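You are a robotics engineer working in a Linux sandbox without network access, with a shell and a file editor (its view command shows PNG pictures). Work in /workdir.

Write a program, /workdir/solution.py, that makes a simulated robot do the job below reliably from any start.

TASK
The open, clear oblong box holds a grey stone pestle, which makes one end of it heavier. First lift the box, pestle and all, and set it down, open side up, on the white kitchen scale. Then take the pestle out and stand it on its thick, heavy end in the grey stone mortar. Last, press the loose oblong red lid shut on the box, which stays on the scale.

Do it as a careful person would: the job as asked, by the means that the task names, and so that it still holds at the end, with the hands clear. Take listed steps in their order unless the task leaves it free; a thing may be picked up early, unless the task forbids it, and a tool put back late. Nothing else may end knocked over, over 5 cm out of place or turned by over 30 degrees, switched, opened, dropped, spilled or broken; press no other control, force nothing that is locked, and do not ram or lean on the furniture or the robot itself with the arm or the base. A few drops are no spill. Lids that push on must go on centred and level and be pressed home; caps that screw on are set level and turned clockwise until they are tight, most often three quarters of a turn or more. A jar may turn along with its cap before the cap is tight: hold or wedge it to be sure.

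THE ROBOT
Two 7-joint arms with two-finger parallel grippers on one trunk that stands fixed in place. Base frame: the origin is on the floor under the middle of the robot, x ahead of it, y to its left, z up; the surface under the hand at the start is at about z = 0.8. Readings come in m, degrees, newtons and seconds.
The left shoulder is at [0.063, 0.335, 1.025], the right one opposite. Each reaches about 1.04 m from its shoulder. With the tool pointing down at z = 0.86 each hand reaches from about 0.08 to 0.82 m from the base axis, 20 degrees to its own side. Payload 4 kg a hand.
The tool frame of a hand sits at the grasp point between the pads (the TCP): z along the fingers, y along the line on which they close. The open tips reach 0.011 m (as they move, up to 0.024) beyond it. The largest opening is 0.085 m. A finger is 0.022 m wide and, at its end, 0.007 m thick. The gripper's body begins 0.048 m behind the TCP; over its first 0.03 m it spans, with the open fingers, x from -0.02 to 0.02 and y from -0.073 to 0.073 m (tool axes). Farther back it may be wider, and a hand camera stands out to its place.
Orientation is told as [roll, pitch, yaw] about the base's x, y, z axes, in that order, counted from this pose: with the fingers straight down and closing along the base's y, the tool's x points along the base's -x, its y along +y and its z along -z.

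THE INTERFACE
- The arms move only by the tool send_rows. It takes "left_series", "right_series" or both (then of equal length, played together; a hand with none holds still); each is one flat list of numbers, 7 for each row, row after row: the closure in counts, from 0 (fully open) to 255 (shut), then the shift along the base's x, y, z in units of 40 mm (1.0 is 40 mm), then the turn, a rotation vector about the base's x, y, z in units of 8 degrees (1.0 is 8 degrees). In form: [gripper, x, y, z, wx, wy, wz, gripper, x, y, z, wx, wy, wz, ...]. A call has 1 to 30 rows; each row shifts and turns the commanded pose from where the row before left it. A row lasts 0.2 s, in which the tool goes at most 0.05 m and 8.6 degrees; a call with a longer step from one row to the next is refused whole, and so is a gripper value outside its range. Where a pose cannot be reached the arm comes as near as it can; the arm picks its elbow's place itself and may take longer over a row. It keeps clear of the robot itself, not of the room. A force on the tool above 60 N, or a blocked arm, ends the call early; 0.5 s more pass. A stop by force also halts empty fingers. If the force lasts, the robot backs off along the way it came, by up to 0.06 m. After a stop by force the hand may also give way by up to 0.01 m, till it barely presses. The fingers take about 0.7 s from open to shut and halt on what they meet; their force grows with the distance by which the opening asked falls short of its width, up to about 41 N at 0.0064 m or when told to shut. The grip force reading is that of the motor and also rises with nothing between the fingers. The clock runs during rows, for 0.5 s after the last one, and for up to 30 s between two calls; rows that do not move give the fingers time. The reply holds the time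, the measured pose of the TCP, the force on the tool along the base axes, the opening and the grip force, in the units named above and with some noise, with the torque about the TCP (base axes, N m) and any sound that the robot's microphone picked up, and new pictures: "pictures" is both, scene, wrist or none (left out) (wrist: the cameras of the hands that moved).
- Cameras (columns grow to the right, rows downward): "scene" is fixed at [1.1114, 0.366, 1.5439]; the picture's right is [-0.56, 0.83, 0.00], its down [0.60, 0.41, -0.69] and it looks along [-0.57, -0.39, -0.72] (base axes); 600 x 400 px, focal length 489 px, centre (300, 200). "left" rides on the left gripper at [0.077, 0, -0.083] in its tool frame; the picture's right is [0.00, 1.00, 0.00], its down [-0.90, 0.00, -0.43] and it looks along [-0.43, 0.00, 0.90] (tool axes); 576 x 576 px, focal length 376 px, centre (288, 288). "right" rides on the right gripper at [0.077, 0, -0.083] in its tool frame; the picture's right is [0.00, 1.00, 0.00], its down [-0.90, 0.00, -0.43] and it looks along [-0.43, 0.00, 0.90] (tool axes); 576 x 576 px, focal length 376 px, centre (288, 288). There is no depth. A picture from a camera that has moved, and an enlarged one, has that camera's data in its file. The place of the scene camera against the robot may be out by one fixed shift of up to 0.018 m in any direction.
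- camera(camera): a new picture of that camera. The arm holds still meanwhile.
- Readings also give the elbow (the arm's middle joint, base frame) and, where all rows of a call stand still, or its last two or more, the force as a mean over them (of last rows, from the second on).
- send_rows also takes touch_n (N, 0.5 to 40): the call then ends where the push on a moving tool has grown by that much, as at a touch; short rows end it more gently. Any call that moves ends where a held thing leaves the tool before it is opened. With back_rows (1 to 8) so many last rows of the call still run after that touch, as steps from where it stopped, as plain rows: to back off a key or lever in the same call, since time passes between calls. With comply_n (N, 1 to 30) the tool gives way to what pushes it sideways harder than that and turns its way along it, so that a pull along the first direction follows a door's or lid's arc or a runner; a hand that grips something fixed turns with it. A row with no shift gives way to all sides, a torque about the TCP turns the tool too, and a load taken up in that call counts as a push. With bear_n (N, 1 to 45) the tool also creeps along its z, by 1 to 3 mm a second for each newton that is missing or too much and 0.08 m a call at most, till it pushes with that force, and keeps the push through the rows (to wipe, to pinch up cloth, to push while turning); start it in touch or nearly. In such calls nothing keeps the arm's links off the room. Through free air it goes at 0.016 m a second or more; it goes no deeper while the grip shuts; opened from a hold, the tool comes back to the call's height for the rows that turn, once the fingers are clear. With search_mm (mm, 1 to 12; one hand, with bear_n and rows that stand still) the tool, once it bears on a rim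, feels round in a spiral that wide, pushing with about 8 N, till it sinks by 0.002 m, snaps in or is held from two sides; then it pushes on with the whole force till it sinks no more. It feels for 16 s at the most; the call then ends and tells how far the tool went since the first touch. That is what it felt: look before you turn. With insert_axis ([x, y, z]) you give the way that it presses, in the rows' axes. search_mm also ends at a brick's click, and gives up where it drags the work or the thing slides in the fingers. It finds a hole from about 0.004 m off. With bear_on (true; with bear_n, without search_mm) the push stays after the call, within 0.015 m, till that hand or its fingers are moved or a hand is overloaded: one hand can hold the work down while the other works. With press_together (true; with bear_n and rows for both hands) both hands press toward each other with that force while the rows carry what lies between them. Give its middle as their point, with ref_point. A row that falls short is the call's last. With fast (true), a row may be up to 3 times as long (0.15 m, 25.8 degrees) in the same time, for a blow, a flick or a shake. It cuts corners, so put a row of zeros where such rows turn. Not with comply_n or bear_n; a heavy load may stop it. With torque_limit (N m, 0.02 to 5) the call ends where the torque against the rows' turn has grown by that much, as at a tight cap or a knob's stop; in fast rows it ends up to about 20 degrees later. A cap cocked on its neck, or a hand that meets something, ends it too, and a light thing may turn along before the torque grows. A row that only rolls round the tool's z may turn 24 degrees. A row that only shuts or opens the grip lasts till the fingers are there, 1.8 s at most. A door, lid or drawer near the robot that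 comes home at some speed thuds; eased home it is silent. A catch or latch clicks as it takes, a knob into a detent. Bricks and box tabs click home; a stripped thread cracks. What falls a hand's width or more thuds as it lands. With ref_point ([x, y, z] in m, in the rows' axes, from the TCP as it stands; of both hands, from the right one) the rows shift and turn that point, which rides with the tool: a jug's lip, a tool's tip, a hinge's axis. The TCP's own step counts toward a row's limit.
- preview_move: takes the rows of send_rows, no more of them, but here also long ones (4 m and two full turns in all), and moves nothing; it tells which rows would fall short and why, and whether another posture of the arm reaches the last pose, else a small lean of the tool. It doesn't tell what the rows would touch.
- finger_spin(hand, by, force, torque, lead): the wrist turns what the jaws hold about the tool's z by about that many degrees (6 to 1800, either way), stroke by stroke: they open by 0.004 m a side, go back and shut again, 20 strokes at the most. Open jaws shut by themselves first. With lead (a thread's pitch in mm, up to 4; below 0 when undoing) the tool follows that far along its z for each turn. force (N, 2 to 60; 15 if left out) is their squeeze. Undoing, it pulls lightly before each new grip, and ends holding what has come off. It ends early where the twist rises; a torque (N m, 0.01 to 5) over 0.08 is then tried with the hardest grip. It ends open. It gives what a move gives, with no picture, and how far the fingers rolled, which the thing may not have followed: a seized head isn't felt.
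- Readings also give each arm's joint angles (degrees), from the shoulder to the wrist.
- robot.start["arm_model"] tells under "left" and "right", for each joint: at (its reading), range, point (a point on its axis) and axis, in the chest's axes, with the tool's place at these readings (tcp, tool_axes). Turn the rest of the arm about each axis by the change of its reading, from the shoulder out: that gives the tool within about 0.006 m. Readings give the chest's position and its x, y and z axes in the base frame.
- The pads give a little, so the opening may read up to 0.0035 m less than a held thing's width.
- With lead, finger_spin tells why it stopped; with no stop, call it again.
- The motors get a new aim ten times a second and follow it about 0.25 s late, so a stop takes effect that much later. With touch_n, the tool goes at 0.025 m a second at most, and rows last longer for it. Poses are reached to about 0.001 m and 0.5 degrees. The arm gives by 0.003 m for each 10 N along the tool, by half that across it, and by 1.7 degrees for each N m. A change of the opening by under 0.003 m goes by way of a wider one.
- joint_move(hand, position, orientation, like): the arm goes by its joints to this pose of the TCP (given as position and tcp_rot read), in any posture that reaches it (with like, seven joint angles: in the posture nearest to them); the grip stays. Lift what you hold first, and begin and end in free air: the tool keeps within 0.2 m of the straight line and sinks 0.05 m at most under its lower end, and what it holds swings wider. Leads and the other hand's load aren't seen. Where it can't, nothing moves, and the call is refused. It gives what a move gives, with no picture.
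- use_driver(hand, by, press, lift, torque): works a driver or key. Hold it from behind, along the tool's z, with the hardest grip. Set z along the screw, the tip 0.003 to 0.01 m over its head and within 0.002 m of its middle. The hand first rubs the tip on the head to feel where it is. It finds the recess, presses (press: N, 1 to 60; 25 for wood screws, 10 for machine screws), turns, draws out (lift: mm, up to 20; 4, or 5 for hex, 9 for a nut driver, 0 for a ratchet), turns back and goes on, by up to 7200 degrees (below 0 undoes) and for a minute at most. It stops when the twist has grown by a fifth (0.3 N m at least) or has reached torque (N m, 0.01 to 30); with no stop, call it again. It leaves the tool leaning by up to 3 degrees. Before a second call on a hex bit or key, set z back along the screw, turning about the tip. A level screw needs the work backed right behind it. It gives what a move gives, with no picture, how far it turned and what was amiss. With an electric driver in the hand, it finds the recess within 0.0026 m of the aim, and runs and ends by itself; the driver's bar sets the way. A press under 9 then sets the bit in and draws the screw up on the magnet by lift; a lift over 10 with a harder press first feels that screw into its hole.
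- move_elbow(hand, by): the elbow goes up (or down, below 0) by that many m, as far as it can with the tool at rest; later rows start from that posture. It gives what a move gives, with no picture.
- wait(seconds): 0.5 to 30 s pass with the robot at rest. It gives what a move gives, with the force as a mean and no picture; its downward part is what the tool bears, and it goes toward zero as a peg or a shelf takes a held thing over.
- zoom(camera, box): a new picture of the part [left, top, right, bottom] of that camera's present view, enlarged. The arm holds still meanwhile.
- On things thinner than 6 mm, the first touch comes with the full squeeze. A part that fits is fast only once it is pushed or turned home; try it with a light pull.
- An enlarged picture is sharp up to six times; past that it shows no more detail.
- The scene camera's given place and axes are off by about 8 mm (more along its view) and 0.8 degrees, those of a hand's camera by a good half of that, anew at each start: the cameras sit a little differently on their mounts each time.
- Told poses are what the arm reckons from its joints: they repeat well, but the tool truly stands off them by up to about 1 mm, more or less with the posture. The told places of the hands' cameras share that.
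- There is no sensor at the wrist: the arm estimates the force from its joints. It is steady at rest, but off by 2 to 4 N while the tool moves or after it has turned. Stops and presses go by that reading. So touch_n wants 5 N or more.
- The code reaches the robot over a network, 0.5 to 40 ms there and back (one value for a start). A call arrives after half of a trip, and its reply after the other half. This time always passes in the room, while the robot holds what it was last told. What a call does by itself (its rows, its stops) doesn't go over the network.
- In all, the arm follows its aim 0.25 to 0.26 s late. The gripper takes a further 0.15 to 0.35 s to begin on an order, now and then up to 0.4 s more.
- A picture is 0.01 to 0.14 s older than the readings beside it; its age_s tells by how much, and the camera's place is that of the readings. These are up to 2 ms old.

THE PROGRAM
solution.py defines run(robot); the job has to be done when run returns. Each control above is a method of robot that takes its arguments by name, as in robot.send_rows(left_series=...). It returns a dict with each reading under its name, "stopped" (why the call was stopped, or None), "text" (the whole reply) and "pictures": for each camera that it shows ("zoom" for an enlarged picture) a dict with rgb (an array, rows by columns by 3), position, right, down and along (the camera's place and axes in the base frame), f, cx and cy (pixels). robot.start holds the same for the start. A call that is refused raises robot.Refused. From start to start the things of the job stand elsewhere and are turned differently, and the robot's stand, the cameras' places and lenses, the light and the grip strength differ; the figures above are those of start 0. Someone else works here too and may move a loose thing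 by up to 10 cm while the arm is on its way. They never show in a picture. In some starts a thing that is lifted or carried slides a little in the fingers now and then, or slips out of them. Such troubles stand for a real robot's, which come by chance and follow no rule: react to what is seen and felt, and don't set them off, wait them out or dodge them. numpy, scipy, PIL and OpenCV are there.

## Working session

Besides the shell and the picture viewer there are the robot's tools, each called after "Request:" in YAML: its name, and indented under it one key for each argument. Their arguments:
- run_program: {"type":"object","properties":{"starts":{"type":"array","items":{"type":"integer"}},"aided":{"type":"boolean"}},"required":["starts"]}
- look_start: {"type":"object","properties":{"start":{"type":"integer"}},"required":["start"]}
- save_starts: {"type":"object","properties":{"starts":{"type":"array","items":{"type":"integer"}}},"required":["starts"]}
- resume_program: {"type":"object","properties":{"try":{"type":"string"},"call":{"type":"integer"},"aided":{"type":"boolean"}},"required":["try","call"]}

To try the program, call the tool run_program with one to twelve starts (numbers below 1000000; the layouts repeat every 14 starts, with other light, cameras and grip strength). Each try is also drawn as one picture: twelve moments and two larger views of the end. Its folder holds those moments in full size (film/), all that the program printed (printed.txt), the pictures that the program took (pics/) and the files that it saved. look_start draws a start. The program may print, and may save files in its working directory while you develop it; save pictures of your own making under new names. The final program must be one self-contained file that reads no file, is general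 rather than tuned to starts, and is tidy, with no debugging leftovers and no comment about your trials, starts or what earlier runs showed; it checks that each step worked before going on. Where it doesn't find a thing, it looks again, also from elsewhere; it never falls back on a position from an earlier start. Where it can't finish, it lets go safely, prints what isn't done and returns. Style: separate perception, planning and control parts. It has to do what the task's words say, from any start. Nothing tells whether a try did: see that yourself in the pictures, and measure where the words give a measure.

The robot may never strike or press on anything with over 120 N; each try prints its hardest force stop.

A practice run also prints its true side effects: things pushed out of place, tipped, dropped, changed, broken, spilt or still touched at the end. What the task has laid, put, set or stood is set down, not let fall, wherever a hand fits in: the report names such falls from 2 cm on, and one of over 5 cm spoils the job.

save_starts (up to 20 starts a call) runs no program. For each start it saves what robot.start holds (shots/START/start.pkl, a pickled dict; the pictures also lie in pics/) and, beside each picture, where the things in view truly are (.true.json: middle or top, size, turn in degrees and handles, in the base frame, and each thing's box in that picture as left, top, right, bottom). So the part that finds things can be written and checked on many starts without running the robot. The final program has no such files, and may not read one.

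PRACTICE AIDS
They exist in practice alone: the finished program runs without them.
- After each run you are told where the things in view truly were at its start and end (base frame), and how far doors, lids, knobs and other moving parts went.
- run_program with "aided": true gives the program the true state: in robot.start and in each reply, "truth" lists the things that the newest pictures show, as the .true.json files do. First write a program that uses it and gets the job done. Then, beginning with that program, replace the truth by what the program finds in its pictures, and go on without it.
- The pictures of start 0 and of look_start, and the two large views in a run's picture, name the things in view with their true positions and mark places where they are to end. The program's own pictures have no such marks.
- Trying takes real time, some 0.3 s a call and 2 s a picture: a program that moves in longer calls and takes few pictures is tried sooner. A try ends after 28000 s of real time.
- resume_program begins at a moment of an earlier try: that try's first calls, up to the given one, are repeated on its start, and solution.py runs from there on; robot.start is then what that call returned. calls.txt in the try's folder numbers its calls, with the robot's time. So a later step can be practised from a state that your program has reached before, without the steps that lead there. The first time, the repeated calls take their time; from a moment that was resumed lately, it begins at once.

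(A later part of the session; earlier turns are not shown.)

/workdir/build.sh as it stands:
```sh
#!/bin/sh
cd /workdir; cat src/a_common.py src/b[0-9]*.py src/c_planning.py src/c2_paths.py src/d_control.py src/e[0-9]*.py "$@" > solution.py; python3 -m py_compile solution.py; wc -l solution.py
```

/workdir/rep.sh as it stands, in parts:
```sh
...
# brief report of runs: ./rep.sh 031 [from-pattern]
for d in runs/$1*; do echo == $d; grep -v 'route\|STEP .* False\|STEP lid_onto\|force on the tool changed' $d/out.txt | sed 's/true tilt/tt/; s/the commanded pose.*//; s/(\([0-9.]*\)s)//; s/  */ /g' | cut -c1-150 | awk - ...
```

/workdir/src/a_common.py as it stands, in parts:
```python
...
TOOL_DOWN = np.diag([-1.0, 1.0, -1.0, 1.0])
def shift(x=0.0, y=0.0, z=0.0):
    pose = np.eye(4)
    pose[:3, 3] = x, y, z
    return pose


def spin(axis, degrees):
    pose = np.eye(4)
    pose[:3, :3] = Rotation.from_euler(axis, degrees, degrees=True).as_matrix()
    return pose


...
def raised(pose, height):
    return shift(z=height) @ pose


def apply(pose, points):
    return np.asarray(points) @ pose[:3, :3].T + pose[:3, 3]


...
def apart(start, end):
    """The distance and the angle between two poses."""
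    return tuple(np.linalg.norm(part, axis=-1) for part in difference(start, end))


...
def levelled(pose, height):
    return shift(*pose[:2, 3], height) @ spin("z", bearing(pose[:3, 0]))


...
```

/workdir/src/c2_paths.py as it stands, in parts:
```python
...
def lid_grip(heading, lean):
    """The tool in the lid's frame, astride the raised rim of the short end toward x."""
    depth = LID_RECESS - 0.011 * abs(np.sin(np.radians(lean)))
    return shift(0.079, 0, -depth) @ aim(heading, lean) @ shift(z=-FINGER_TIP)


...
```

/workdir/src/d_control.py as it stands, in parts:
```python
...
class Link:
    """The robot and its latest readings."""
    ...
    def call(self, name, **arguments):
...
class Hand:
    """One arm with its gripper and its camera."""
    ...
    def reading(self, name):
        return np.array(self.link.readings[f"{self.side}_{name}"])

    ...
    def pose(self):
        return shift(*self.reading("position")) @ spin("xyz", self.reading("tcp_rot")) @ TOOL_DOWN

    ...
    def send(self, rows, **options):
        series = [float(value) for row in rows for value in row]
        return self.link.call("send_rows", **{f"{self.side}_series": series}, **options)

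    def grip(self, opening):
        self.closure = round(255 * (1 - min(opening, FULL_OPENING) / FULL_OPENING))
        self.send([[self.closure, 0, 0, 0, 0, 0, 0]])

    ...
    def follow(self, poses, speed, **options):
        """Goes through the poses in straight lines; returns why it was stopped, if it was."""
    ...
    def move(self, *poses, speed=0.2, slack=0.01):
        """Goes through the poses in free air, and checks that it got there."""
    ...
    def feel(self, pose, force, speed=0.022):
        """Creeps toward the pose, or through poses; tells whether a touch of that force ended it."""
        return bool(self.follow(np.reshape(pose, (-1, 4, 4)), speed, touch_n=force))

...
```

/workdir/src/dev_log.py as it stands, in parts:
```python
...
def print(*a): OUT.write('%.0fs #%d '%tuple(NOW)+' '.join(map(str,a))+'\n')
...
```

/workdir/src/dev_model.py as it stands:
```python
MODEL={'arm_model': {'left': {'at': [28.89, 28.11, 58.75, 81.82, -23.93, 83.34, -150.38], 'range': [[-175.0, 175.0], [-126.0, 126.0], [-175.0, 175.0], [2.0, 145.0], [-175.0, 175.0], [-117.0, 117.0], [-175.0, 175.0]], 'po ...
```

```bash
cd /workdir && ls runs/026_start99 runs/031_start206; for d in runs/026* runs/025*; do echo == $d; (cat $d/out.txt 2>/dev/null || cat $d/printed.txt) | tail -7 | cut -c1-220; done
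```

```text
runs/026_start99:
calls.txt
film
film.png
log.pkl
mount.pkl
out.txt
pics
printed.txt
solution.py

runs/031_start206:
calls.txt
film
film.png
log.pkl
out.txt
pics
printed.txt
solution.py
== runs/026_start100
         ~~~^^^^^^^
  File "solution.py", line 460, in job
    h.move(p[3],speed=0.15); snap(h,'box_over'); tr('food box','kitchen scale pan')
    ~~~~~~^^^^^^^^^^^^^^^^^
  File "solution.py", line 306, in move
    raise Trouble(f"the {self.side} hand was {stopped}")
<run_path>.Trouble: the left hand was stopped in row 1 (left hand): the held thing left the tool; the commanded pose is now the measured one
== runs/026_start101
   T lid [0.56, 0.053, 0.879] -135.0 0
   T food box [0.56, 0.053, 0.848] 46.0 0
   stop send_rows row 11 (left hand): the force on the tool changed by as much as was asked; the 
145s pressed left [0.5613 0.0524 0.906 ] w 0.0 F [0.1 0.6 2.7] q [ 29.  42.  -0.  71.   0.  67. -29.] 
   T lid [0.561, 0.052, 0.877] -135.0 0
   T food box [0.561, 0.052, 0.848] 46.0 0
   T pestle [0.973, -0.128, 0.899] 20.0 93
== runs/026_start102
         ~~~^^^^^^^
  File "solution.py", line 469, in job
    snap(h,'pestle_grip'); h.move(p[3],speed=0.15); snap(h,'pestle_lifted'); info(h,'pestle lifted',e); tr('food box','pestle')
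                           ~~~~~~^^^^^^^^^^^^^^^^^
  File "solution.py", line 306, in move
    raise Trouble(f"the {self.side} hand was {stopped}")
<run_path>.Trouble: the right hand was stopped in row 8 (right hand): the held thing left the tool; the commanded pose is now the measured one
== runs/026_start103
         ~~~^^^^^^^
  File "solution.py", line 460, in job
    h.move(p[3],speed=0.15); snap(h,'box_over'); tr('food box','kitchen scale pan')
    ~~~~~~^^^^^^^^^^^^^^^^^
  File "solution.py", line 306, in move
    raise Trouble(f"the {self.side} hand was {stopped}")
<run_path>.Trouble: the left hand was stopped in row 1 (left hand): the held thing left the tool; the commanded pose is now the measured one
== runs/026_start104
         ~~~^^^^^^^
  File "solution.py", line 460, in job
    h.move(p[3],speed=0.15); snap(h,'box_over'); tr('food box','kitchen scale pan')
    ~~~~~~^^^^^^^^^^^^^^^^^
  File "solution.py", line 306, in move
    raise Trouble(f"the {self.side} hand was {stopped}")
<run_path>.Trouble: the left hand was stopped in row 13 (left hand): the held thing left the tool; the commanded pose is now the measured one
== runs/026_start106
   T lid [0.559, 0.051, 0.879] -135.0 0
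   T food box [0.559, 0.051, 0.848] 45.0 0
   stop send_rows row 11 (left hand): the force on the tool changed by as much as was asked; the 
163s pressed left [0.5602 0.0507 0.9059] w 0.0 F [-0.2 -0.1  2.6] q [ 29.  42.  -0.  71.  -0.  67. -29.] 
   T lid [0.56, 0.05, 0.877] -135.0 0
   T food box [0.56, 0.05, 0.848] 45.0 0
   T pestle [0.988, -0.14, 0.899] 19.0 93
== runs/026_start109
   T lid [0.457, 0.38, 0.883] -89.0 7
   T food box [0.456, 0.38, 0.848] -89.0 0
   stop send_rows row 9 (left hand): the force on the tool changed by as much as was asked; the c
128s pressed left [0.4579 0.3803 0.9131] w 0.0 F [-0.5 -2.1  2.1] q [ -7.  21.   0. 107.  -0.  52.   8.] 
   T lid [0.458, 0.38, 0.883] -89.0 7
   T food box [0.456, 0.38, 0.848] -89.0 0
   T pestle [0.834, 0.593, 0.899] 16.0 93
== runs/026_start111
   T lid [0.414, 0.428, 0.879] -91.0 0
   T food box [0.414, 0.429, 0.848] 89.0 0
   stop send_rows row 9 (left hand): the force on the tool changed by as much as was asked; the c
124s pressed left [0.4145 0.4285 0.9051] w 0.0 F [-0.6  0.4  3.7] q [-14.  18.   2. 114.  -1.  48. -28.] 
   T lid [0.414, 0.428, 0.877] -91.0 0
   T food box [0.414, 0.428, 0.848] 89.0 0
   T pestle [0.805, 0.647, 0.899] 20.0 93
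== runs/026_start99
   T lid [0.555, -0.016, 0.879] -104.0 0
   T food box [0.555, -0.016, 0.848] -104.0 0
   stop send_rows row 11 (left hand): the force on the tool changed by as much as was asked; the 
141s pressed left [ 0.5558 -0.0161  0.9067] w 0.0 F [-0.3  0.8  2.4] q [34. 46. -1. 62.  1. 71.  9.] 
   T lid [0.556, -0.017, 0.879] -104.0 0
   T food box [0.556, -0.016, 0.848] -104.0 0
   T pestle [0.888, -0.119, 0.899] -31.0 93
== runs/025_start0
         ~~~^^^^^^^
  File "solution.py", line 458, in job
    h.grip(h.width+0.008); h.grip(0.055); h.move(h.pose@shift(z=-0.09),speed=0.1); h.move(p[4]); snap(h,'stood'); h.move(p[4]@shift(y=0.04)); snap(h,'stood2'); info(h,'stood',e); tr('pestle')
                                          ~~~~~~^^^^^^^^^^^^^^^^^^^^^^^^^^^^^^^^^
  File "solution.py", line 299, in move
    raise Trouble(f"the {self.side} hand fell {distance:.3f} m, {angle:.0f} degrees short")
<run_path>.Trouble: the right hand fell 0.009 m, 0 degrees short
== runs/025_start7
         ~~~^^^^^^^
  File "solution.py", line 477, in job
    _,i,q,e=choose([h],paths); h.go(q,0.95); h.move(raised(paths[i][1],0.03)); touch(h,raised(paths[i][1],0.0),38); info(h,'pressed'); h.move(raised(paths[i][0],0.05)); snap(h,'end'); tr('lid','food box','pestle')
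                                                                                                                                       ~~~~~~^^^^^^^^^^^^^^^^^^^^^^^^^^
  File "solution.py", line 299, in move
    raise Trouble(f"the {self.side} hand fell {distance:.3f} m, {angle:.0f} degrees short")
<run_path>.Trouble: the left hand fell 0.018 m, 1 degrees short
```

```bash
cd /workdir && tail -14 runs/026_start99/calls.txt; tail -16 runs/026_start99/out.txt | cut -c1-200; sed -n '/^def job/,$p' runs/026_start99/solution.py | grep -n 'pressed' | cut -c1-400; for s in 202 203; do grep 'truth lid\|see lid' runs/030_start$s/out.txt | tail -3| cut -c1-200; done
```

```text
87 128.8 s camera
88 129.9 s send_rows
89 131.4 s send_rows
90 131.5 s camera
91 133.8 s joint_move
92 133.8 s camera
93 134.8 s send_rows
94 134.8 s camera
95 136.0 s send_rows
96 137.7 s joint_move
97 138.6 s send_rows
98 141.3 s send_rows
99 142.8 s send_rows
100 142.9 s camera
   T lid [0.792, 0.057, 0.818] -135.0 0
   T food box [0.555, -0.019, 0.848] -104.0 0
123s lid at left [0.7306 0.007  0.8487] w 0.0239 F [-1.   0.5  4.3] q [22. 57. -2. 55. -8. 50. 27.] 
   aim [0.7304 0.0068 0.8487]
124s lid pinch left [0.731  0.0068 0.8495] w 0.012 F [-0.2  0.2  4.3] q [22. 57. -2. 55. -8. 50. 27.] 
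   T lid [0.792, 0.057, 0.818] -135.0 0
127s lid over left [ 0.528  -0.0937  0.9379] w 0.012 F [-1.  -1.1 -1.1] q [ 57.  37.  17.  78.  -1.  48. -30.] 
   T lid [0.554, -0.019, 0.906] -104.0 1
   T lid [0.554, -0.019, 0.882] -104.0 5
   T lid [0.555, -0.016, 0.879] -104.0 0
   T food box [0.555, -0.016, 0.848] -104.0 0
   stop send_rows row 11 (left hand): the force on the tool changed by as much as was asked; the 
141s pressed left [ 0.5558 -0.0161  0.9067] w 0.0 F [-0.3  0.8  2.4] q [34. 46. -1. 62.  1. 71.  9.] 
   T lid [0.556, -0.017, 0.879] -104.0 0
   T food box [0.556, -0.016, 0.848] -104.0 0
   T pestle [0.888, -0.119, 0.899] -31.0 93
66:    _,i,q,e=choose([h],paths); h.go(q,0.95); h.move(raised(paths[i][1],0.03)); touch(h,raised(paths[i][1],-0.015),35); info(h,'pressed'); h.move(raised(paths[i][0],0.05)); snap(h,'end'); tr('lid','food box','pestle')
462s #269 see lid [ 0.5663 -0.0118  0.8855] yaw 135.2 tilt 1.0  err [ 0.3  1.2 -0.3] 0.2 true tilt 0  (0.2s)
479s #281 see lid [ 0.5658 -0.0118  0.8854] yaw 135.1 tilt 1.0  err [-0.2  1.2 -0.4] 0.1 true tilt 0  (0.4s)
496s #293 see lid [ 0.5663 -0.0117  0.8855] yaw 135.0 tilt 1.3  err [ 0.3  1.3 -0.3] 0.0 true tilt 0  (0.5s)
405s #239 see lid [0.6005 0.01   0.8866] yaw 104.2 tilt 0.3  err [ 1.5 -1.   0.8] -0.8 true tilt 0  (0.2s)
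422s #251 see lid [0.6013 0.0092 0.8867] yaw 104.2 tilt 0.4  err [ 1.3 -0.8  0.9] -0.8 true tilt 0  (0.3s)
440s #263 see lid [0.6014 0.0093 0.8868] yaw 104.2 tilt 0.3  err [ 1.4 -0.7  1. ] -0.8 true tilt 0  (0.1s)
```

```bash
cd /workdir && cat > src/dev_t.py <<'EOF'
class R:
    def __init__(s,r): s.r=r; s.start={**r.start,**MODEL}; s.Refused=r.Refused
    def __getattr__(s,n): return getattr(s.r,n)
def run(robot):
    np.set_printoptions(precision=4,suppress=True)
    link=Link(R(robot)); hand=Hand(link,'left'); hand.closure=255
    def truth():
        t={x['name']:x for x in link.call('camera',camera='left')['truth']}
        return [(t[n]['centre'],t[n]['foot_top_z'],t[n]['yaw']) for n in ('lid','food box')]
    print(hand.pose[:3,3],truth())
    hand.move(levelled(hand.pose,0.9085)@spin('z',180)@TOOL_DOWN,speed=0.05)
    for f in (3,6,9,12,15,20,30,45,5):
        r=hand.send([[255,0,0,0,0,0,0]]*10,bear_n=f)
        print(f,hand.pose[:3,3],hand.reading('wrist_force'),[l for l in r['text'].splitlines() if 'ound' in l or 'lick' in l],r['stopped'],truth())
    hand.follow([raised(hand.aimed,0.04)],0.1); print(truth())
EOF
./build.sh src/dev_model.py src/dev_t.py
```

```text
1538 solution.py
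```

Request:
resume_program:
  try: "026_start99"
  call: 97
  aided: true

```text
start 99: the program ran to its end; ended at 164 s after 22 calls; force stops 0; side effects: none; picture: runs/036_start99/film.png
truly, at the start (base frame, m): food box middle [0.682, 0.19, 0.83], turned -139.0 degrees; kitchen scale pan top [0.557, -0.02, 0.818], turned -135.0 degrees; pestle middle [0.682, 0.188, 0.843], turned -130.0 degrees; tongs middle [0.382, -0.149, 0.815], turned -43.0 degrees; kitchen scale tare button middle [0.445, 0.015, 0.819], slid to -0.0 (shut 0.0, open 0.002); kitchen scale middle [0.544, -0.007, 0.809], turned -135.0 degrees; soup spoon middle [0.569, -0.23, 0.809], turned -131.0 degrees
truly, at the end (base frame, m): food box middle [0.556, -0.017, 0.848], turned -104.0 degrees; pestle middle [0.888, -0.119, 0.899], turned -31.0 degrees; lid middle [0.556, -0.017, 0.879], turned -104.0 degrees; kitchen scale middle [0.545, -0.007, 0.809], turned -135.0 degrees; kitchen scale tare button middle [0.445, 0.015, 0.819], slid to -0.0 (shut 0.0, open 0.002); tongs middle [0.382, -0.149, 0.815], turned -43.0 degrees; bean tub lid middle [0.746, -0.201, 0.897], turned -135.0 degrees; soup spoon middle [0.569, -0.23, 0.809], turned -131.0 degrees; bean tub middle [0.746, -0.201, 0.85], turned -135.0 degrees; mortar middle [0.891, -0.119, 0.845], turned -55.0 degrees; steel mixing bowl middle [0.658, -0.375, 0.845], turned -135.0 degrees; starch tub lid middle [0.863, -0.297, 0.897], turned -135.0 degrees; starch tub middle [0.863, -0.297, 0.85], turned -135.0 degrees
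truly, parts that move: kitchen scale tare button slides from 0 (shut) to 2 (open) mm: -0 at the start, -0 to -0 on the way, -0 at the end; top island drawer unit drawer slides from 0 (shut) to 475 (open) mm: 0 at the start, 0 to 0 on the way, 0 at the end; second island drawer unit drawer slides from 0 (shut) to 475 (open) mm: 0 at the start, 0 to 0 on the way, 0 at the end
[ 0.5553 -0.0161  0.9181] [([0.555, -0.016, 0.879], [0.87, 0.887], -104.0), ([0.555, -0.016, 0.848], [0.818, 0.879], -104.0)]
3 [ 0.555  -0.0161  0.9067] [-0.1  0.1  3.6] [] None [([0.555, -0.016, 0.879], [0.87, 0.887], -104.0), ([0.555, -0.016, 0.848], [0.818, 0.879], -104.0)]
6 [ 0.5551 -0.0161  0.9066] [-0.8  0.2  6.3] [] None [([0.555, -0.016, 0.879], [0.87, 0.887], -104.0), ([0.555, -0.016, 0.848], [0.818, 0.879], -104.0)]
9 [ 0.5552 -0.0162  0.9066] [-1.2  0.7  8.7] [] None [([0.555, -0.017, 0.879], [0.87, 0.887], -104.0), ([0.556, -0.016, 0.848], [0.818, 0.879], -104.0)]
12 [ 0.5553 -0.0164  0.9065] [-0.5  0.6 12.4] [] None [([0.556, -0.017, 0.879], [0.87, 0.887], -104.0), ([0.556, -0.016, 0.848], [0.818, 0.879], -104.0)]
15 [ 0.5553 -0.0164  0.9064] [-0.8 -0.2 15. ] [] None [([0.556, -0.017, 0.878], [0.87, 0.887], -104.0), ([0.556, -0.016, 0.848], [0.818, 0.879], -104.0)]
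20 [ 0.5557 -0.0166  0.9062] [-2.3  1.2 20.2] [] None [([0.556, -0.017, 0.878], [0.87, 0.887], -104.0), ([0.556, -0.017, 0.848], [0.818, 0.879], -104.0)]
30 [ 0.5562 -0.017   0.906 ] [-5.3  3.1 30.1] [] None [([0.556, -0.017, 0.878], [0.87, 0.887], -104.0), ([0.557, -0.017, 0.848], [0.818, 0.878], -104.0)]
45 [ 0.5568 -0.0175  0.906 ] [-8.6  5.8 45.4] [] None [([0.557, -0.018, 0.878], [0.87, 0.887], -104.0), ([0.558, -0.018, 0.848], [0.818, 0.878], -104.0)]
5 [ 0.5559 -0.0167  0.9066] [ 0.4 -1.1  5.1] [] None [([0.556, -0.017, 0.879], [0.87, 0.887], -104.0), ([0.556, -0.017, 0.848], [0.818, 0.879], -104.0)]
[([0.556, -0.017, 0.879], [0.87, 0.887], -104.0), ([0.556, -0.017, 0.848], [0.818, 0.879], -104.0)]
```

```bash
cd /workdir; cat > src/dev_t.py <<'EOF'
class R:
    def __init__(s,r): s.r=r; s.start={**r.start,**MODEL}; s.Refused=r.Refused
    def __getattr__(s,n): return getattr(s.r,n)
def run(robot):
    np.set_printoptions(precision=4,suppress=True)
    link=Link(R(robot)); hand=Hand(link,'left'); hand.closure=255
    def truth():
        t={x['name']:x for x in link.call('camera',camera='left')['truth']}
        return [(t[n]['centre'],t[n]['yaw']) for n in ('lid','food box')]
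    c=hand.pose.copy(); c[2,3]=0.909; lid=shift(*c[:3,3])@spin('z',-104)
    def press(at,f,rows=None):
        p=c.copy(); p[:3,3]=apply(lid,[at[0]/1e3,at[1]/1e3,0])
        hand.move(raised(p,0.006),p,speed=0.05); z=[]
        for g in (5,f,5):
            hand.send(([[255,0,0,0,0,0,0]]*8)+(rows if rows and g==f else []),bear_n=g); z.append(hand.pose[2,3])
        hand.follow([raised(hand.aimed,0.012)],0.05); hand.aimed=hand.pose
        print(at,f,np.array(z)*1e3-900,truth())
    press((0,0),25)
    for at in ((55,0),(-55,0),(0,25),(0,-25),(48,20),(-48,20),(-48,-20),(48,-20)): press(at,30)
    w=[[255,x*0.04,y*0.04,0,0,0,0] for x,y in ((1,0),(-1,1),(-1,-1),(1,-1),(1,1),(-1,0))]
    press((0,0),25,w+w)
    press((0,0),25,[[255,0,0,0,0,0,t] for t in (0.4,-0.4,-0.4,0.4,0,0)])
EOF
./build.sh src/dev_model.py src/dev_t.py
```

```text
1545 solution.py
```

Request:
resume_program:
  try: "026_start99"
  call: 97
  aided: true

```text
start 99: the program ran to its end; ended at 247 s after 66 calls; force stops 0; side effects: none; picture: runs/037_start99/film.png
truly, at the start (base frame, m): food box middle [0.682, 0.19, 0.83], turned -139.0 degrees; kitchen scale pan top [0.557, -0.02, 0.818], turned -135.0 degrees; pestle middle [0.682, 0.188, 0.843], turned -130.0 degrees; tongs middle [0.382, -0.149, 0.815], turned -43.0 degrees; kitchen scale tare button middle [0.445, 0.015, 0.819], slid to -0.0 (shut 0.0, open 0.002); kitchen scale middle [0.544, -0.007, 0.809], turned -135.0 degrees; soup spoon middle [0.569, -0.23, 0.809], turned -131.0 degrees
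truly, at the end (base frame, m): food box middle [0.566, -0.024, 0.848], turned -103.0 degrees; pestle middle [0.888, -0.119, 0.899], turned -31.0 degrees; lid middle [0.566, -0.024, 0.879], turned -104.0 degrees; kitchen scale middle [0.545, -0.007, 0.809], turned -135.0 degrees; kitchen scale tare button middle [0.445, 0.015, 0.819], slid to -0.0 (shut 0.0, open 0.002); tongs middle [0.382, -0.149, 0.815], turned -43.0 degrees; soup spoon middle [0.569, -0.23, 0.809], turned -131.0 degrees; bean tub lid middle [0.746, -0.201, 0.897], turned -135.0 degrees; bean tub middle [0.746, -0.201, 0.85], turned -135.0 degrees; mortar middle [0.891, -0.119, 0.845], turned -55.0 degrees; steel mixing bowl middle [0.658, -0.375, 0.845], turned -135.0 degrees; starch tub lid middle [0.863, -0.297, 0.897], turned -135.0 degrees; starch tub middle [0.863, -0.297, 0.85], turned -135.0 degrees
truly, parts that move: kitchen scale tare button slides from 0 (shut) to 2 (open) mm: -0 at the start, -0 to -0 on the way, -0 at the end
(0, 0) 25 [6.8 6.3 6.7] [([0.555, -0.017, 0.879], -104.0), ([0.556, -0.016, 0.848], -104.0)]
(55, 0) 30 [6.7 6.2 6.7] [([0.556, -0.017, 0.879], -104.0), ([0.556, -0.017, 0.848], -104.0)]
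(-55, 0) 30 [6.6 6.  6.7] [([0.557, -0.018, 0.879], -104.0), ([0.557, -0.017, 0.848], -104.0)]
(0, 25) 30 [6.7 6.2 6.7] [([0.558, -0.018, 0.879], -104.0), ([0.559, -0.018, 0.848], -104.0)]
(0, -25) 30 [10.6 10.5 10.8] [([0.559, -0.019, 0.879], -104.0), ([0.559, -0.019, 0.848], -104.0)]
(48, 20) 30 [6.6 6.  6.7] [([0.56, -0.02, 0.879], -104.0), ([0.56, -0.02, 0.848], -104.0)]
(-48, 20) 30 [6.8 5.9 6.7] [([0.561, -0.021, 0.879], -104.0), ([0.561, -0.021, 0.848], -104.0)]
(-48, -20) 30 [10.8 10.3 10.6] [([0.562, -0.021, 0.879], -104.0), ([0.562, -0.02, 0.848], -103.0)]
(48, -20) 30 [10.5 10.1 10.5] [([0.563, -0.022, 0.879], -104.0), ([0.564, -0.021, 0.848], -104.0)]
(0, 0) 25 [6.7 6.4 6.7] [([0.565, -0.023, 0.879], -104.0), ([0.565, -0.023, 0.848], -104.0)]
(0, 0) 25 [6.7 6.2 6.6] [([0.566, -0.024, 0.879], -104.0), ([0.566, -0.024, 0.848], -103.0)]
```

```bash
cd /workdir && cat > src/dev_t.py <<'EOF'
class R:
    def __init__(s,r): s.r=r; s.start={**r.start,**MODEL}; s.Refused=r.Refused
    def __getattr__(s,n): return getattr(s.r,n)
def run(robot):
    np.set_printoptions(precision=4,suppress=True)
    link=Link(R(robot)); hand=Hand(link,'left'); hand.closure=255
    def truth(say=''):
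        t={x['name']:x for x in link.call('camera',camera='left')['truth']}
        print(say,[(t[n]['centre'],t[n]['yaw'],t[n]['tilt']) for n in ('lid','food box')],hand.width); return t['lid']
    l=truth(); lid=shift(*l['centre'])@spin('z',l['yaw'])@shift(z=0.0088)
    c=hand.pose.copy()
    p=min([lid@spin('z',e)@lid_grip(h,0) for e in (0,180) for h in (90,270)],key=lambda p:apart(p,c)[1])
    def pull():
        hand.move(raised(hand.aimed,0.02)); hand.grip(0.024); hand.move(raised(p,0.02)); hand.feel(raised(p,-0.001),6); hand.grip(0)
        hand.move(raised(p,0.005),speed=0.02); truth('pulled'); hand.move(p,speed=0.02); hand.grip(0.022); hand.move(raised(p,0.02)); truth('released'); hand.grip(0)
    def press(fs):
        q=c.copy(); q[2,3]=0.909; hand.move(raised(q,0.015),q,speed=0.08); z=[]
        for g in fs:
            hand.send([[255,0,0,0,0,0,0]]*8,bear_n=g); z.append(hand.pose[2,3])
        hand.follow([raised(hand.aimed,0.012)],0.05); hand.aimed=hand.pose
        truth(f'{fs} {np.array(z)*1e3-900}')
    pull(); press((4,7,4)); pull(); press((4,10,4)); pull(); press((4,14,4)); pull(); press((4,30,4)); pull()
EOF
./build.sh src/dev_model.py src/dev_t.py
```

```text
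1545 solution.py
```

Request:
resume_program:
  try: "026_start99"
  call: 97
  aided: true

```text
start 99: the program ran to its end; ended at 237 s after 85 calls; force stops 0; side effects: none; picture: runs/038_start99/film.png
truly, at the start (base frame, m): food box middle [0.682, 0.19, 0.83], turned -139.0 degrees; kitchen scale pan top [0.557, -0.02, 0.818], turned -135.0 degrees; pestle middle [0.682, 0.188, 0.843], turned -130.0 degrees; tongs middle [0.382, -0.149, 0.815], turned -43.0 degrees; kitchen scale tare button middle [0.445, 0.015, 0.819], slid to -0.0 (shut 0.0, open 0.002); kitchen scale middle [0.544, -0.007, 0.809], turned -135.0 degrees; soup spoon middle [0.569, -0.23, 0.809], turned -131.0 degrees
truly, at the end (base frame, m): food box middle [0.558, -0.017, 0.848], turned -104.0 degrees; pestle middle [0.888, -0.119, 0.899], turned -31.0 degrees; lid middle [0.558, -0.017, 0.879], turned -104.0 degrees; kitchen scale middle [0.545, -0.007, 0.809], turned -135.0 degrees; kitchen scale tare button middle [0.445, 0.015, 0.819], slid to -0.0 (shut 0.0, open 0.002); tongs middle [0.382, -0.149, 0.815], turned -43.0 degrees; bean tub lid middle [0.746, -0.201, 0.897], turned -135.0 degrees; bean tub middle [0.746, -0.201, 0.85], turned -135.0 degrees; mortar middle [0.891, -0.119, 0.845], turned -55.0 degrees; glass paste bowl middle [0.923, 0.257, 0.832], turned -135.0 degrees; bean paste lump middle [0.955, 0.24, 0.812]; bean paste lump middle [0.943, 0.276, 0.811]
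truly, parts that move: kitchen scale tare button slides from 0 (shut) to 2 (open) mm: -0 at the start, -0 to -0 on the way, -0 at the end
 [([0.555, -0.016, 0.879], -104.0, 0), ([0.555, -0.016, 0.848], -104.0, 0)] 0.0
pulled [([0.555, -0.016, 0.883], -104.0, 0), ([0.555, -0.016, 0.852], -104.0, 0)] 0.012
released [([0.554, -0.02, 0.879], -104.0, 0), ([0.554, -0.02, 0.848], -104.0, 0)] 0.0221
(4, 7, 4) [7.1 7.  7.1] [([0.554, -0.02, 0.879], -104.0, 0), ([0.555, -0.02, 0.848], -104.0, 0)] 0.0
pulled [([0.556, -0.016, 0.883], -104.0, 0), ([0.556, -0.016, 0.853], -103.0, 0)] 0.012
released [([0.556, -0.017, 0.879], -104.0, 0), ([0.556, -0.016, 0.848], -103.0, 0)] 0.0221
(4, 10, 4) [6.6 6.4 6.6] [([0.556, -0.017, 0.879], -104.0, 0), ([0.557, -0.017, 0.848], -103.0, 0)] 0.0
pulled [([0.556, -0.017, 0.883], -104.0, 0), ([0.556, -0.017, 0.853], -104.0, 0)] 0.012
released [([0.556, -0.017, 0.879], -104.0, 0), ([0.556, -0.017, 0.848], -104.0, 0)] 0.0221
(4, 14, 4) [6.7 6.4 6.7] [([0.556, -0.017, 0.879], -104.0, 0), ([0.557, -0.017, 0.848], -104.0, 0)] 0.0
pulled [([0.556, -0.016, 0.883], -104.0, 0), ([0.556, -0.016, 0.852], -104.0, 0)] 0.012
released [([0.556, -0.017, 0.879], -104.0, 0), ([0.556, -0.016, 0.848], -104.0, 0)] 0.0221
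(4, 30, 4) [6.8 6.2 6.7] [([0.556, -0.017, 0.879], -104.0, 0), ([0.557, -0.017, 0.848], -104.0, 0)] 0.0
pulled [([0.558, -0.017, 0.883], -104.0, 0), ([0.558, -0.016, 0.852], -104.0, 0)] 0.012
released [([0.558, -0.017, 0.879], -104.0, 0), ([0.558, -0.017, 0.848], -104.0, 0)] 0.0221
```

```bash
cd /workdir; sed -i 's/^wrap(Hand,.feel.,lambda r,t,h,p,f:/wrap(Hand,"feel",lambda r,t,h,p,f,*a:/' src/dev_log.py && ./build.sh src/dev_log.py && grep -n "def feel\|def press" -A9 src/d_control.py | head -30
```

```text
1584 solution.py
103:    def feel(self, pose, force, speed=0.022):
104-        """Creeps toward the pose, or through poses; tells whether a touch of that force ended it."""
105-        return bool(self.follow(np.reshape(pose, (-1, 4, 4)), speed, touch_n=force))
106-
107:    def press(self, force):
108-        """Bears down with that force and lifts off; gives the force felt and how far it sank."""
109-        start = self.pose
110-        self.send([[self.closure, 0, 0, 0, 0, 0, 0]] * 12, bear_n=force)
111-        felt, sunk = np.linalg.norm(self.reading("wrist_force")), apart(start, self.pose)[0]
112-        self.follow([raised(self.aimed, 0.06)], 0.1)
113-        self.aimed = self.pose
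114-        return felt, sunk
115-
116-    def rise(self, floor):
```

Request:
run_program:
  starts: [208,209,210,211,212,213]
  aided: true

```text
start 208: the program ran to its end; ended at 459 s after 268 calls; force stops 0; side effects: none; picture: runs/039_start208/film.png
truly, at the start (base frame, m): food box middle [0.647, 0.225, 0.83], turned -139.0 degrees; kitchen scale pan top [0.522, 0.016, 0.818], turned -135.0 degrees; pestle middle [0.646, 0.224, 0.843], turned -130.0 degrees; mortar top [0.91, -0.086, 0.824], turned 157.0 degrees; tongs middle [0.347, -0.114, 0.815], turned -43.0 degrees; soup spoon middle [0.534, -0.194, 0.809], turned -131.0 degrees; kitchen scale tare button middle [0.409, 0.05, 0.819], slid to -0.0 (shut 0.0, open 0.002); kitchen scale middle [0.509, 0.028, 0.809], turned -135.0 degrees; bean tub lid middle [0.711, -0.166, 0.897], turned -135.0 degrees; bean tub middle [0.711, -0.166, 0.85], turned -135.0 degrees; leaf shred middle [0.724, 0.389, 0.801]; leaf shred middle [0.73, 0.381, 0.801]; steel mixing bowl middle [0.622, -0.339, 0.845], turned -135.0 degrees; lid middle [0.757, 0.092, 0.818], turned -135.0 degrees
truly, at the end (base frame, m): food box middle [0.517, 0.009, 0.848], turned -44.0 degrees; pestle middle [0.904, -0.082, 0.899], turned -20.0 degrees; mortar top [0.91, -0.086, 0.824], turned 157.0 degrees; bean tub lid middle [0.711, -0.166, 0.897], turned -135.0 degrees; mortar middle [0.91, -0.086, 0.845], turned 157.0 degrees; bean tub middle [0.711, -0.166, 0.85], turned -135.0 degrees; lid middle [0.517, 0.009, 0.877], turned 136.0 degrees; starch tub lid middle [0.827, -0.262, 0.897], turned -135.0 degrees; starch tub middle [0.827, -0.262, 0.85], turned -135.0 degrees; kitchen scale middle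 [0.509, 0.028, 0.809], turned -135.0 degrees; glass paste bowl middle [0.888, 0.292, 0.832], turned -135.0 degrees; bean paste lump middle [0.92, 0.275, 0.812]; bean paste lump middle [0.907, 0.311, 0.811]; soup spoon middle [0.534, -0.194, 0.809], turned -131.0 degrees; steel mixing bowl middle [0.622, -0.339, 0.845], turned -135.0 degrees
truly, parts that move: kitchen scale tare button slides from 0 (shut) to 2 (open) mm: -0 at the start, -0 to -0 on the way, -0 at the end
459s #267 The job is done.

start 209: the program ran to its end; ended at 306 s after 183 calls; force stops 0; side effects: none; picture: runs/039_start209/film.png
truly, at the start (base frame, m): food box middle [0.348, 0.666, 0.83], turned -94.0 degrees; kitchen scale pan top [0.408, 0.43, 0.818], turned -90.0 degrees; pestle middle [0.349, 0.665, 0.843], turned -85.0 degrees; mortar top [0.805, 0.653, 0.824], turned 60.0 degrees; lid middle [0.52, 0.65, 0.818], turned -90.0 degrees; kitchen scale middle [0.39, 0.43, 0.809], turned -90.0 degrees; bean tub lid middle [0.67, 0.435, 0.897], turned -90.0 degrees; tongs middle [0.376, 0.215, 0.815], turned 2.0 degrees; bean tub middle [0.67, 0.435, 0.85], turned -90.0 degrees; glass paste bowl middle [0.471, 0.885, 0.832], turned -90.0 degrees; bean paste lump middle [0.506, 0.895, 0.812]; bean paste lump middle [0.472, 0.912, 0.811]; soup spoon middle [0.565, 0.29, 0.809], turned -86.0 degrees; mortar middle [0.805, 0.653, 0.845], turned 60.0 degrees; starch tub lid middle [0.82, 0.45, 0.897], turned -90.0 degrees
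truly, at the end (base frame, m): food box middle [0.401, 0.436, 0.848], turned 91.0 degrees; pestle middle [0.796, 0.658, 0.899], turned -29.0 degrees; mortar top [0.805, 0.653, 0.824], turned 60.0 degrees; bean tub lid middle [0.67, 0.435, 0.897], turned -90.0 degrees; mortar middle [0.805, 0.653, 0.845], turned 60.0 degrees; bean tub middle [0.67, 0.435, 0.85], turned -90.0 degrees; starch tub lid middle [0.82, 0.45, 0.897], turned -90.0 degrees; starch tub middle [0.82, 0.45, 0.85], turned -90.0 degrees; lid middle [0.401, 0.436, 0.877], turned -88.0 degrees; glass paste bowl middle [0.471, 0.885, 0.832], turned -90.0 degrees; bean paste lump middle [0.506, 0.895, 0.812]; kitchen scale middle [0.39, 0.43, 0.809], turned -90.0 degrees; bean paste lump middle [0.472, 0.912, 0.811]; steel mixing bowl middle [0.73, 0.25, 0.845], turned -90.0 degrees; soup spoon middle [0.565, 0.29, 0.809], turned -86.0 degrees
truly, parts that move: kitchen scale tare button slides from 0 (shut) to 2 (open) mm: -0 at the start, -0 to -0 on the way, -0 at the end
306s #183 The job is done.

start 210: the program ran to its end; ended at 367 s after 206 calls; force stops 0; side effects: none; picture: runs/039_start210/film.png
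truly, at the start (base frame, m): food box middle [0.647, 0.225, 0.83], turned -139.0 degrees; kitchen scale pan top [0.522, 0.016, 0.818], turned -135.0 degrees; pestle middle [0.646, 0.224, 0.843], turned -130.0 degrees; mortar top [0.965, -0.069, 0.824], turned 120.0 degrees; tongs middle [0.347, -0.114, 0.815], turned -43.0 degrees; kitchen scale tare button middle [0.409, 0.05, 0.819], slid to -0.0 (shut 0.0, open 0.002); kitchen scale middle [0.509, 0.028, 0.809], turned -135.0 degrees; soup spoon middle [0.534, -0.194, 0.809], turned -131.0 degrees; bean tub lid middle [0.711, -0.166, 0.897], turned -135.0 degrees; leaf shred middle [0.724, 0.39, 0.801]; leaf shred middle [0.73, 0.381, 0.801]; bean tub middle [0.711, -0.166, 0.85], turned -135.0 degrees; steel mixing bowl middle [0.622, -0.339, 0.845], turned -135.0 degrees; lid middle [0.757, 0.092, 0.818], turned -135.0 degrees; glass paste bowl middle [0.888, 0.293, 0.832], turned -135.0 degrees
truly, at the end (base frame, m): food box middle [0.532, 0.018, 0.848], turned 108.0 degrees; pestle middle [0.956, -0.07, 0.899], turned 11.0 degrees; mortar top [0.965, -0.069, 0.824], turned 120.0 degrees; bean tub lid middle [0.711, -0.166, 0.897], turned -135.0 degrees; mortar middle [0.965, -0.069, 0.845], turned 120.0 degrees; bean tub middle [0.711, -0.166, 0.85], turned -135.0 degrees; starch tub lid middle [0.827, -0.261, 0.897], turned -135.0 degrees; lid middle [0.532, 0.018, 0.877], turned -73.0 degrees; starch tub middle [0.827, -0.261, 0.85], turned -135.0 degrees; glass paste bowl middle [0.888, 0.293, 0.832], turned -135.0 degrees; kitchen scale middle [0.509, 0.028, 0.809], turned -135.0 degrees
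truly, parts that move: kitchen scale tare button slides from 0 (shut) to 2 (open) mm: -0 at the start, -0 to -0 on the way, -0 at the end
367s #206 The job is done.

start 211: the program ran to its end; ended at 393 s after 234 calls; force stops 0; side effects: none; picture: runs/039_start211/film.png
truly, at the start (base frame, m): food box middle [0.682, 0.19, 0.83], turned -139.0 degrees; kitchen scale pan top [0.557, -0.02, 0.818], turned -135.0 degrees; pestle middle [0.682, 0.188, 0.843], turned -130.0 degrees; mortar top [0.891, -0.119, 0.824], turned -55.0 degrees; tongs middle [0.382, -0.149, 0.815], turned -43.0 degrees; kitchen scale tare button middle [0.445, 0.015, 0.819], slid to -0.0 (shut 0.0, open 0.002); kitchen scale middle [0.544, -0.007, 0.809], turned -135.0 degrees; soup spoon middle [0.569, -0.23, 0.809], turned -131.0 degrees; bean tub lid middle [0.746, -0.201, 0.897], turned -135.0 degrees; bean tub middle [0.746, -0.201, 0.85], turned -135.0 degrees; steel mixing bowl middle [0.658, -0.375, 0.845], turned -135.0 degrees
truly, at the end (base frame, m): food box middle [0.565, -0.011, 0.848], turned 105.0 degrees; pestle middle [0.882, -0.111, 0.899], turned -35.0 degrees; mortar top [0.891, -0.119, 0.824], turned -55.0 degrees; bean tub lid middle [0.746, -0.201, 0.897], turned -135.0 degrees; bean tub middle [0.746, -0.201, 0.85], turned -135.0 degrees; lid middle [0.565, -0.011, 0.877], turned -75.0 degrees; mortar middle [0.891, -0.119, 0.845], turned -55.0 degrees; starch tub lid middle [0.863, -0.297, 0.897], turned -135.0 degrees; starch tub middle [0.863, -0.297, 0.85], turned -135.0 degrees; kitchen scale middle [0.545, -0.007, 0.809], turned -135.0 degrees; soup spoon middle [0.569, -0.23, 0.809], turned -131.0 degrees; steel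 mixing bowl middle [0.658, -0.375, 0.845], turned -135.0 degrees; kitchen scale tare button middle [0.445, 0.015, 0.819], slid to -0.0 (shut 0.0, open 0.002); tongs middle [0.382, -0.149, 0.815], turned -43.0 degrees
truly, parts that move: kitchen scale tare button slides from 0 (shut) to 2 (open) mm: -0 at the start, -0 to -0 on the way, -0 at the end
393s #234 The job is done.

start 212: the program ran to its end; ended at 453 s after 247 calls; force stops 0; side effects: none; picture: runs/039_start212/film.png
truly, at the start (base frame, m): food box middle [0.647, 0.225, 0.83], turned -139.0 degrees; kitchen scale pan top [0.522, 0.016, 0.818], turned -135.0 degrees; pestle middle [0.646, 0.224, 0.843], turned -130.0 degrees; mortar top [0.957, -0.055, 0.824], turned 18.0 degrees; tongs middle [0.347, -0.114, 0.815], turned -43.0 degrees; kitchen scale tare button middle [0.409, 0.05, 0.819], slid to -0.0 (shut 0.0, open 0.002); kitchen scale middle [0.509, 0.028, 0.809], turned -135.0 degrees; soup spoon middle [0.534, -0.194, 0.809], turned -131.0 degrees; bean tub lid middle [0.711, -0.166, 0.897], turned -135.0 degrees; bean tub middle [0.711, -0.166, 0.85], turned -135.0 degrees; steel mixing bowl middle [0.622, -0.339, 0.845], turned -135.0 degrees; leaf shred middle [0.724, 0.389, 0.801]; leaf shred middle [0.73, 0.381, 0.801]; lid middle [0.757, 0.092, 0.818], turned -135.0 degrees
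truly, at the end (base frame, m): food box middle [0.538, 0.015, 0.848], turned 111.0 degrees; pestle middle [0.951, -0.056, 0.899], turned 7.0 degrees; mortar top [0.957, -0.055, 0.824], turned 18.0 degrees; bean tub lid middle [0.711, -0.166, 0.897], turned -135.0 degrees; mortar middle [0.957, -0.055, 0.845], turned 18.0 degrees; bean tub middle [0.711, -0.166, 0.85], turned -135.0 degrees; starch tub lid middle [0.827, -0.262, 0.897], turned -135.0 degrees; starch tub middle [0.827, -0.262, 0.85], turned -135.0 degrees; lid middle [0.538, 0.015, 0.877], turned -69.0 degrees; kitchen scale middle [0.509, 0.028, 0.809], turned -135.0 degrees; glass paste bowl middle [0.888, 0.292, 0.832], turned -135.0 degrees; bean paste lump middle [0.92, 0.275, 0.812]; steel mixing bowl middle [0.622, -0.339, 0.845], turned -135.0 degrees; bean paste lump middle [0.907, 0.311, 0.811]; soup spoon middle [0.534, -0.194, 0.809], turned -131.0 degrees
truly, parts that move: kitchen scale tare button slides from 0 (shut) to 2 (open) mm: -0 at the start, -0 to -0 on the way, -0 at the end
453s #247 The job is done.

start 213: the program ran to its end; ended at 412 s after 239 calls; force stops 0; side effects: none; picture: runs/039_start213/film.png
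truly, at the start (base frame, m): food box middle [0.682, 0.26, 0.83], turned -139.0 degrees; kitchen scale pan top [0.557, 0.051, 0.818], turned -135.0 degrees; pestle middle [0.682, 0.259, 0.843], turned -130.0 degrees; tongs middle [0.382, -0.078, 0.815], turned -43.0 degrees; soup spoon middle [0.569, -0.159, 0.809], turned -131.0 degrees; kitchen scale tare button middle [0.445, 0.086, 0.819], slid to -0.0 (shut 0.0, open 0.002); kitchen scale middle [0.544, 0.064, 0.809], turned -135.0 degrees; bean tub lid middle [0.746, -0.131, 0.897], turned -135.0 degrees; steel mixing bowl middle [0.658, -0.304, 0.845], turned -135.0 degrees; bean tub middle [0.746, -0.131, 0.85], turned -135.0 degrees; leaf shred middle [0.759, 0.425, 0.801]; leaf shred middle [0.765, 0.416, 0.801]
truly, at the end (base frame, m): food box middle [0.56, 0.048, 0.848], turned 75.0 degrees; kitchen scale pan top [0.557, 0.051, 0.818], turned -135.0 degrees; pestle middle [0.97, -0.12, 0.899], turned -26.0 degrees; mortar top [0.978, -0.125, 0.824], turned 61.0 degrees; bean tub lid middle [0.746, -0.131, 0.897], turned -135.0 degrees; bean tub middle [0.746, -0.131, 0.85], turned -135.0 degrees; starch tub lid middle [0.863, -0.226, 0.897], turned -135.0 degrees; mortar middle [0.978, -0.125, 0.845], turned 61.0 degrees; starch tub middle [0.863, -0.226, 0.85], turned -135.0 degrees; lid middle [0.56, 0.048, 0.877], turned -105.0 degrees; kitchen scale middle [0.545, 0.064, 0.809], turned -135.0 degrees; steel mixing bowl middle [0.658, -0.304, 0.845], turned -135.0 degrees; soup spoon middle [0.569, -0.159, 0.809], turned -131.0 degrees; glass paste bowl middle [0.923, 0.328, 0.832], turned -135.0 degrees
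truly, parts that move: kitchen scale tare button slides from 0 (shut) to 2 (open) mm: -0 at the start, -0 to -0 on the way, -0 at the end
412s #237 The job is done.
```

```bash
cd /workdir; for d in runs/039*; do echo == $d; grep -v 'route\|STEP .* False\|STEP lid_onto\|force on the tool changed' $d/out.txt | sed 's/true tilt/tt/; s/the commanded pose.*//; s/(\([0-9.]*\)s)//; s/  */ /g' | cut -c1-150 | grep ': \|stop\|NONE\|lag\|truth lid\|nudge\|press \|feel 10\|feel 9\|feel 14'; done
```

```text
== runs/039_start208
35s #28 see mortar NONE far 
45s #34 see mortar NONE far 
154s #89 stop send_rows row 11 (left hand): the held thing left the tool; 
155s #90 box_onto_scale: the left hand was stopped in row 11 (left hand): the held thing left the tool; 
224s #132 lag follow left [-0. -1. 6.] [ 1. -1. 0.] at [ 0.5016 -0.0207 0.8695] q [44. 42.9 9. 75.5 -5.5 61.8 9.7] want 
224s #132 feel 14 False [-0.3 -1. 6.1] F [-2.4 -2.4 8.2]
292s #165 feel 9 True [-0.1 0.2 23. ] F [1.8 0.1 1.6]
368s #206 stop send_rows row 11 (left hand): the held thing left the tool; 
368s #206 feel 10 True [21.1 1.4 28.6] F [0.6 0.2 0.6]
370s #209 truth lid [0.534, 0.009, 0.888] 134.0 10 box [0.522, 0.015, 0.848] -44.0 0
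396s #224 STEP nudge None
422s #239 STEP nudge None
443s #253 lag follow left [ -0. -1. -28.] [ 0. -0. 0.] at [0.5185 0.0098 0.9672] q [33.8 38.6 -2.1 71. 1.5 70.3 8.9] want 
443s #253 press [41.4088 0.0028]
== runs/039_start209
38s #28 see mortar NONE far 
114s #68 feel 14 True [ 1.2 -0.7 7.6] F [-0.1 1.5 -0.4]
176s #99 feel 9 True [ 1. -0.3 13.2] F [-0.5 0.1 -0.6]
243s #138 feel 10 True [4.4 1. 5.8] F [ 0.8 0.1 -0.4]
246s #141 truth lid [0.411, 0.437, 0.883] -89.0 7 box [0.409, 0.437, 0.848] 91.0 0
269s #155 STEP nudge None
290s #169 lag follow left [ -0. -0. -20.] [ 0. -0. 0.] at [0.4015 0.4375 0.967 ] q [-17.8 13.4 -0.2 110.9 0.1 55.6 62.5] want 
290s #169 press [40.035 0.0021]
== runs/039_start210
132s #77 feel 9 True [-0.3 -0. 58.2] F [-0.3 -0.7 -1.1]
133s #78 box_onto_scale: the box has tilted in the fingers
183s #102 feel 14 True [ 1.2 0.3 12.7] F [ 0.4 -0.4 -0.2]
250s #134 feel 9 True [ 0.8 0.1 17.6] F [-1.4 1.6 -0.1]
326s #175 feel 10 True [-2.7 -1.5 6.7] F [-0.9 -0.3 -1.1]
328s #178 truth lid [0.531, 0.019, 0.879] -73.0 0 box [0.531, 0.019, 0.848] 108.0 0
349s #192 lag follow left [ 0. 0. -29.] [-0. -0. -0.] at [0.5323 0.02 0.967 ] q [ 32.8 39.3 -0.4 69.9 0.1 70.6 -33.1] want 
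349s #192 press [41.8055 0.0024]
== runs/039_start211
36s #28 see mortar NONE far 
61s #46 see box NONE far 
154s #90 lag follow left [3. 0. 7.] [-0. 1. 0.] at [0.5956 0.0023 0.8707] q [27.3 52.8 -8.9 55. 6.7 73.1 41.4] want 
154s #90 feel 14 False [2.7 0.1 7. ] F [1.2 0.2 8.1]
223s #122 feel 9 True [ 0.4 -0.5 14.2] F [ 0. -0.6 1.2]
246s #139 see lid NONE far 
300s #173 press_lid: the lid is not firmly in the fingers (opening 0.0000 m)
355s #203 feel 10 False [ 0.3 -0.2 0.4] F [-0.2 -0.9 1. ]
357s #206 truth lid [0.565, -0.011, 0.879] -75.0 1 box [0.565, -0.012, 0.848] 105.0 0
378s #220 lag follow left [ -0. 0. -30.] [-0. -0. 0.] at [ 0.5652 -0.0102 0.9669] q [ 33.4 45.8 -1.1 57.3 0.8 76.6 -34.3] want 
378s #220 press [41.4231 0.0028]
== runs/039_start212
132s #78 lag follow left [2. 0. 9.] [-1. 1. -0.] at [0.5596 0.036 0.8692] q [ 23.8 46.2 -11.7 69.3 8. 65.8 39.7] want 
132s #78 feel 14 False [2.2 0.2 8.8] F [1.6 1.6 8.8]
201s #110 lag follow right [ 1. 1. 12.] [ 0. -1. 0.] at [ 0.9397 -0.0595 0.8939] q [ 19.8 66.6 0.6 64. -16.8 -26.1 12.7] want 
201s #110 feel 9 False [ 1.2 0.5 12.2] F [-0.4 -1.3 4.6]
221s #116 feel 9 False [0.4 0.2 1.4] F [ 0.7 -0.6 -0.5]
222s #117 pestle_into_mortar: the pestle did not come down on the mortar's floor
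271s #142 lag follow right [ 1. 0. 12.] [ 0. -1. 0.] at [ 0.9377 -0.0598 0.8939] q [ 19.9 66.3 0.7 64.6 -17. -26.3 12.6] want 
271s #142 feel 9 False [ 0.6 0.5 11.8] F [-3. -0.5 4.7]
288s #148 feel 9 False [-0. 0.5 1. ] F [ 0.5 -2.6 -0.6]
290s #149 pestle_into_mortar: the pestle did not come down on the mortar's floor
340s #174 feel 9 True [ 0.4 0.5 22.2] F [ 0.5 1.4 -0.2]
415s #216 feel 10 False [ 0.5 -0.6 0. ] F [0.7 1.2 0.9]
417s #219 truth lid [0.538, 0.015, 0.879] -69.0 0 box [0.538, 0.015, 0.848] 111.0 0
437s #233 lag follow left [ -0. 0. -27.] [-0. -0. 0.] at [0.5402 0.0146 0.9673] q [ 33.2 40.6 -0.1 66.9 0.1 72.5 -33.3] want 
437s #233 press [40.3501 0.0027]
== runs/039_start213
47s #29 see mortar NONE far 
55s #35 see mortar NONE far 
134s #75 feel 14 True [ 2.3 0.6 15.2] F [-0.6 0.3 3.4]
219s #111 feel 9 True [ 0.3 0.2 19.2] F [ 1.2 -0.2 0.4]
277s #146 follow lid NONE
277s #146 press_lid: the lid is not where it was
319s #175 stop send_rows row 8 (left hand): the held thing left the tool; 
320s #176 press_lid: the left hand was stopped in row 8 (left hand): the held thing left the tool; 
323s #177 lag follow left [ 1. 4. -1.] [ 0. -0. 0.] at [0.6842 0.0479 1.0211] q [ 25. 46.7 9.2 41.8 -11.6 80.3 18.9] want 
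370s #206 stop send_rows row 27 (left hand): the held thing left the tool; 
370s #206 feel 10 True [-8.3 2.2 8.7] F [-0.3 0.5 0.8]
372s #209 truth lid [0.561, 0.048, 0.879] -105.0 0 box [0.561, 0.048, 0.848] 75.0 0
394s #223 lag follow left [ 0. 0. -25.] [-0. -0. 0.] at [0.5627 0.0471 0.9632] q [28.1 41.2 -2.3 66.4 1.5 72.4 14.8] want 
394s #223 press [39.7549 0.0023]
```

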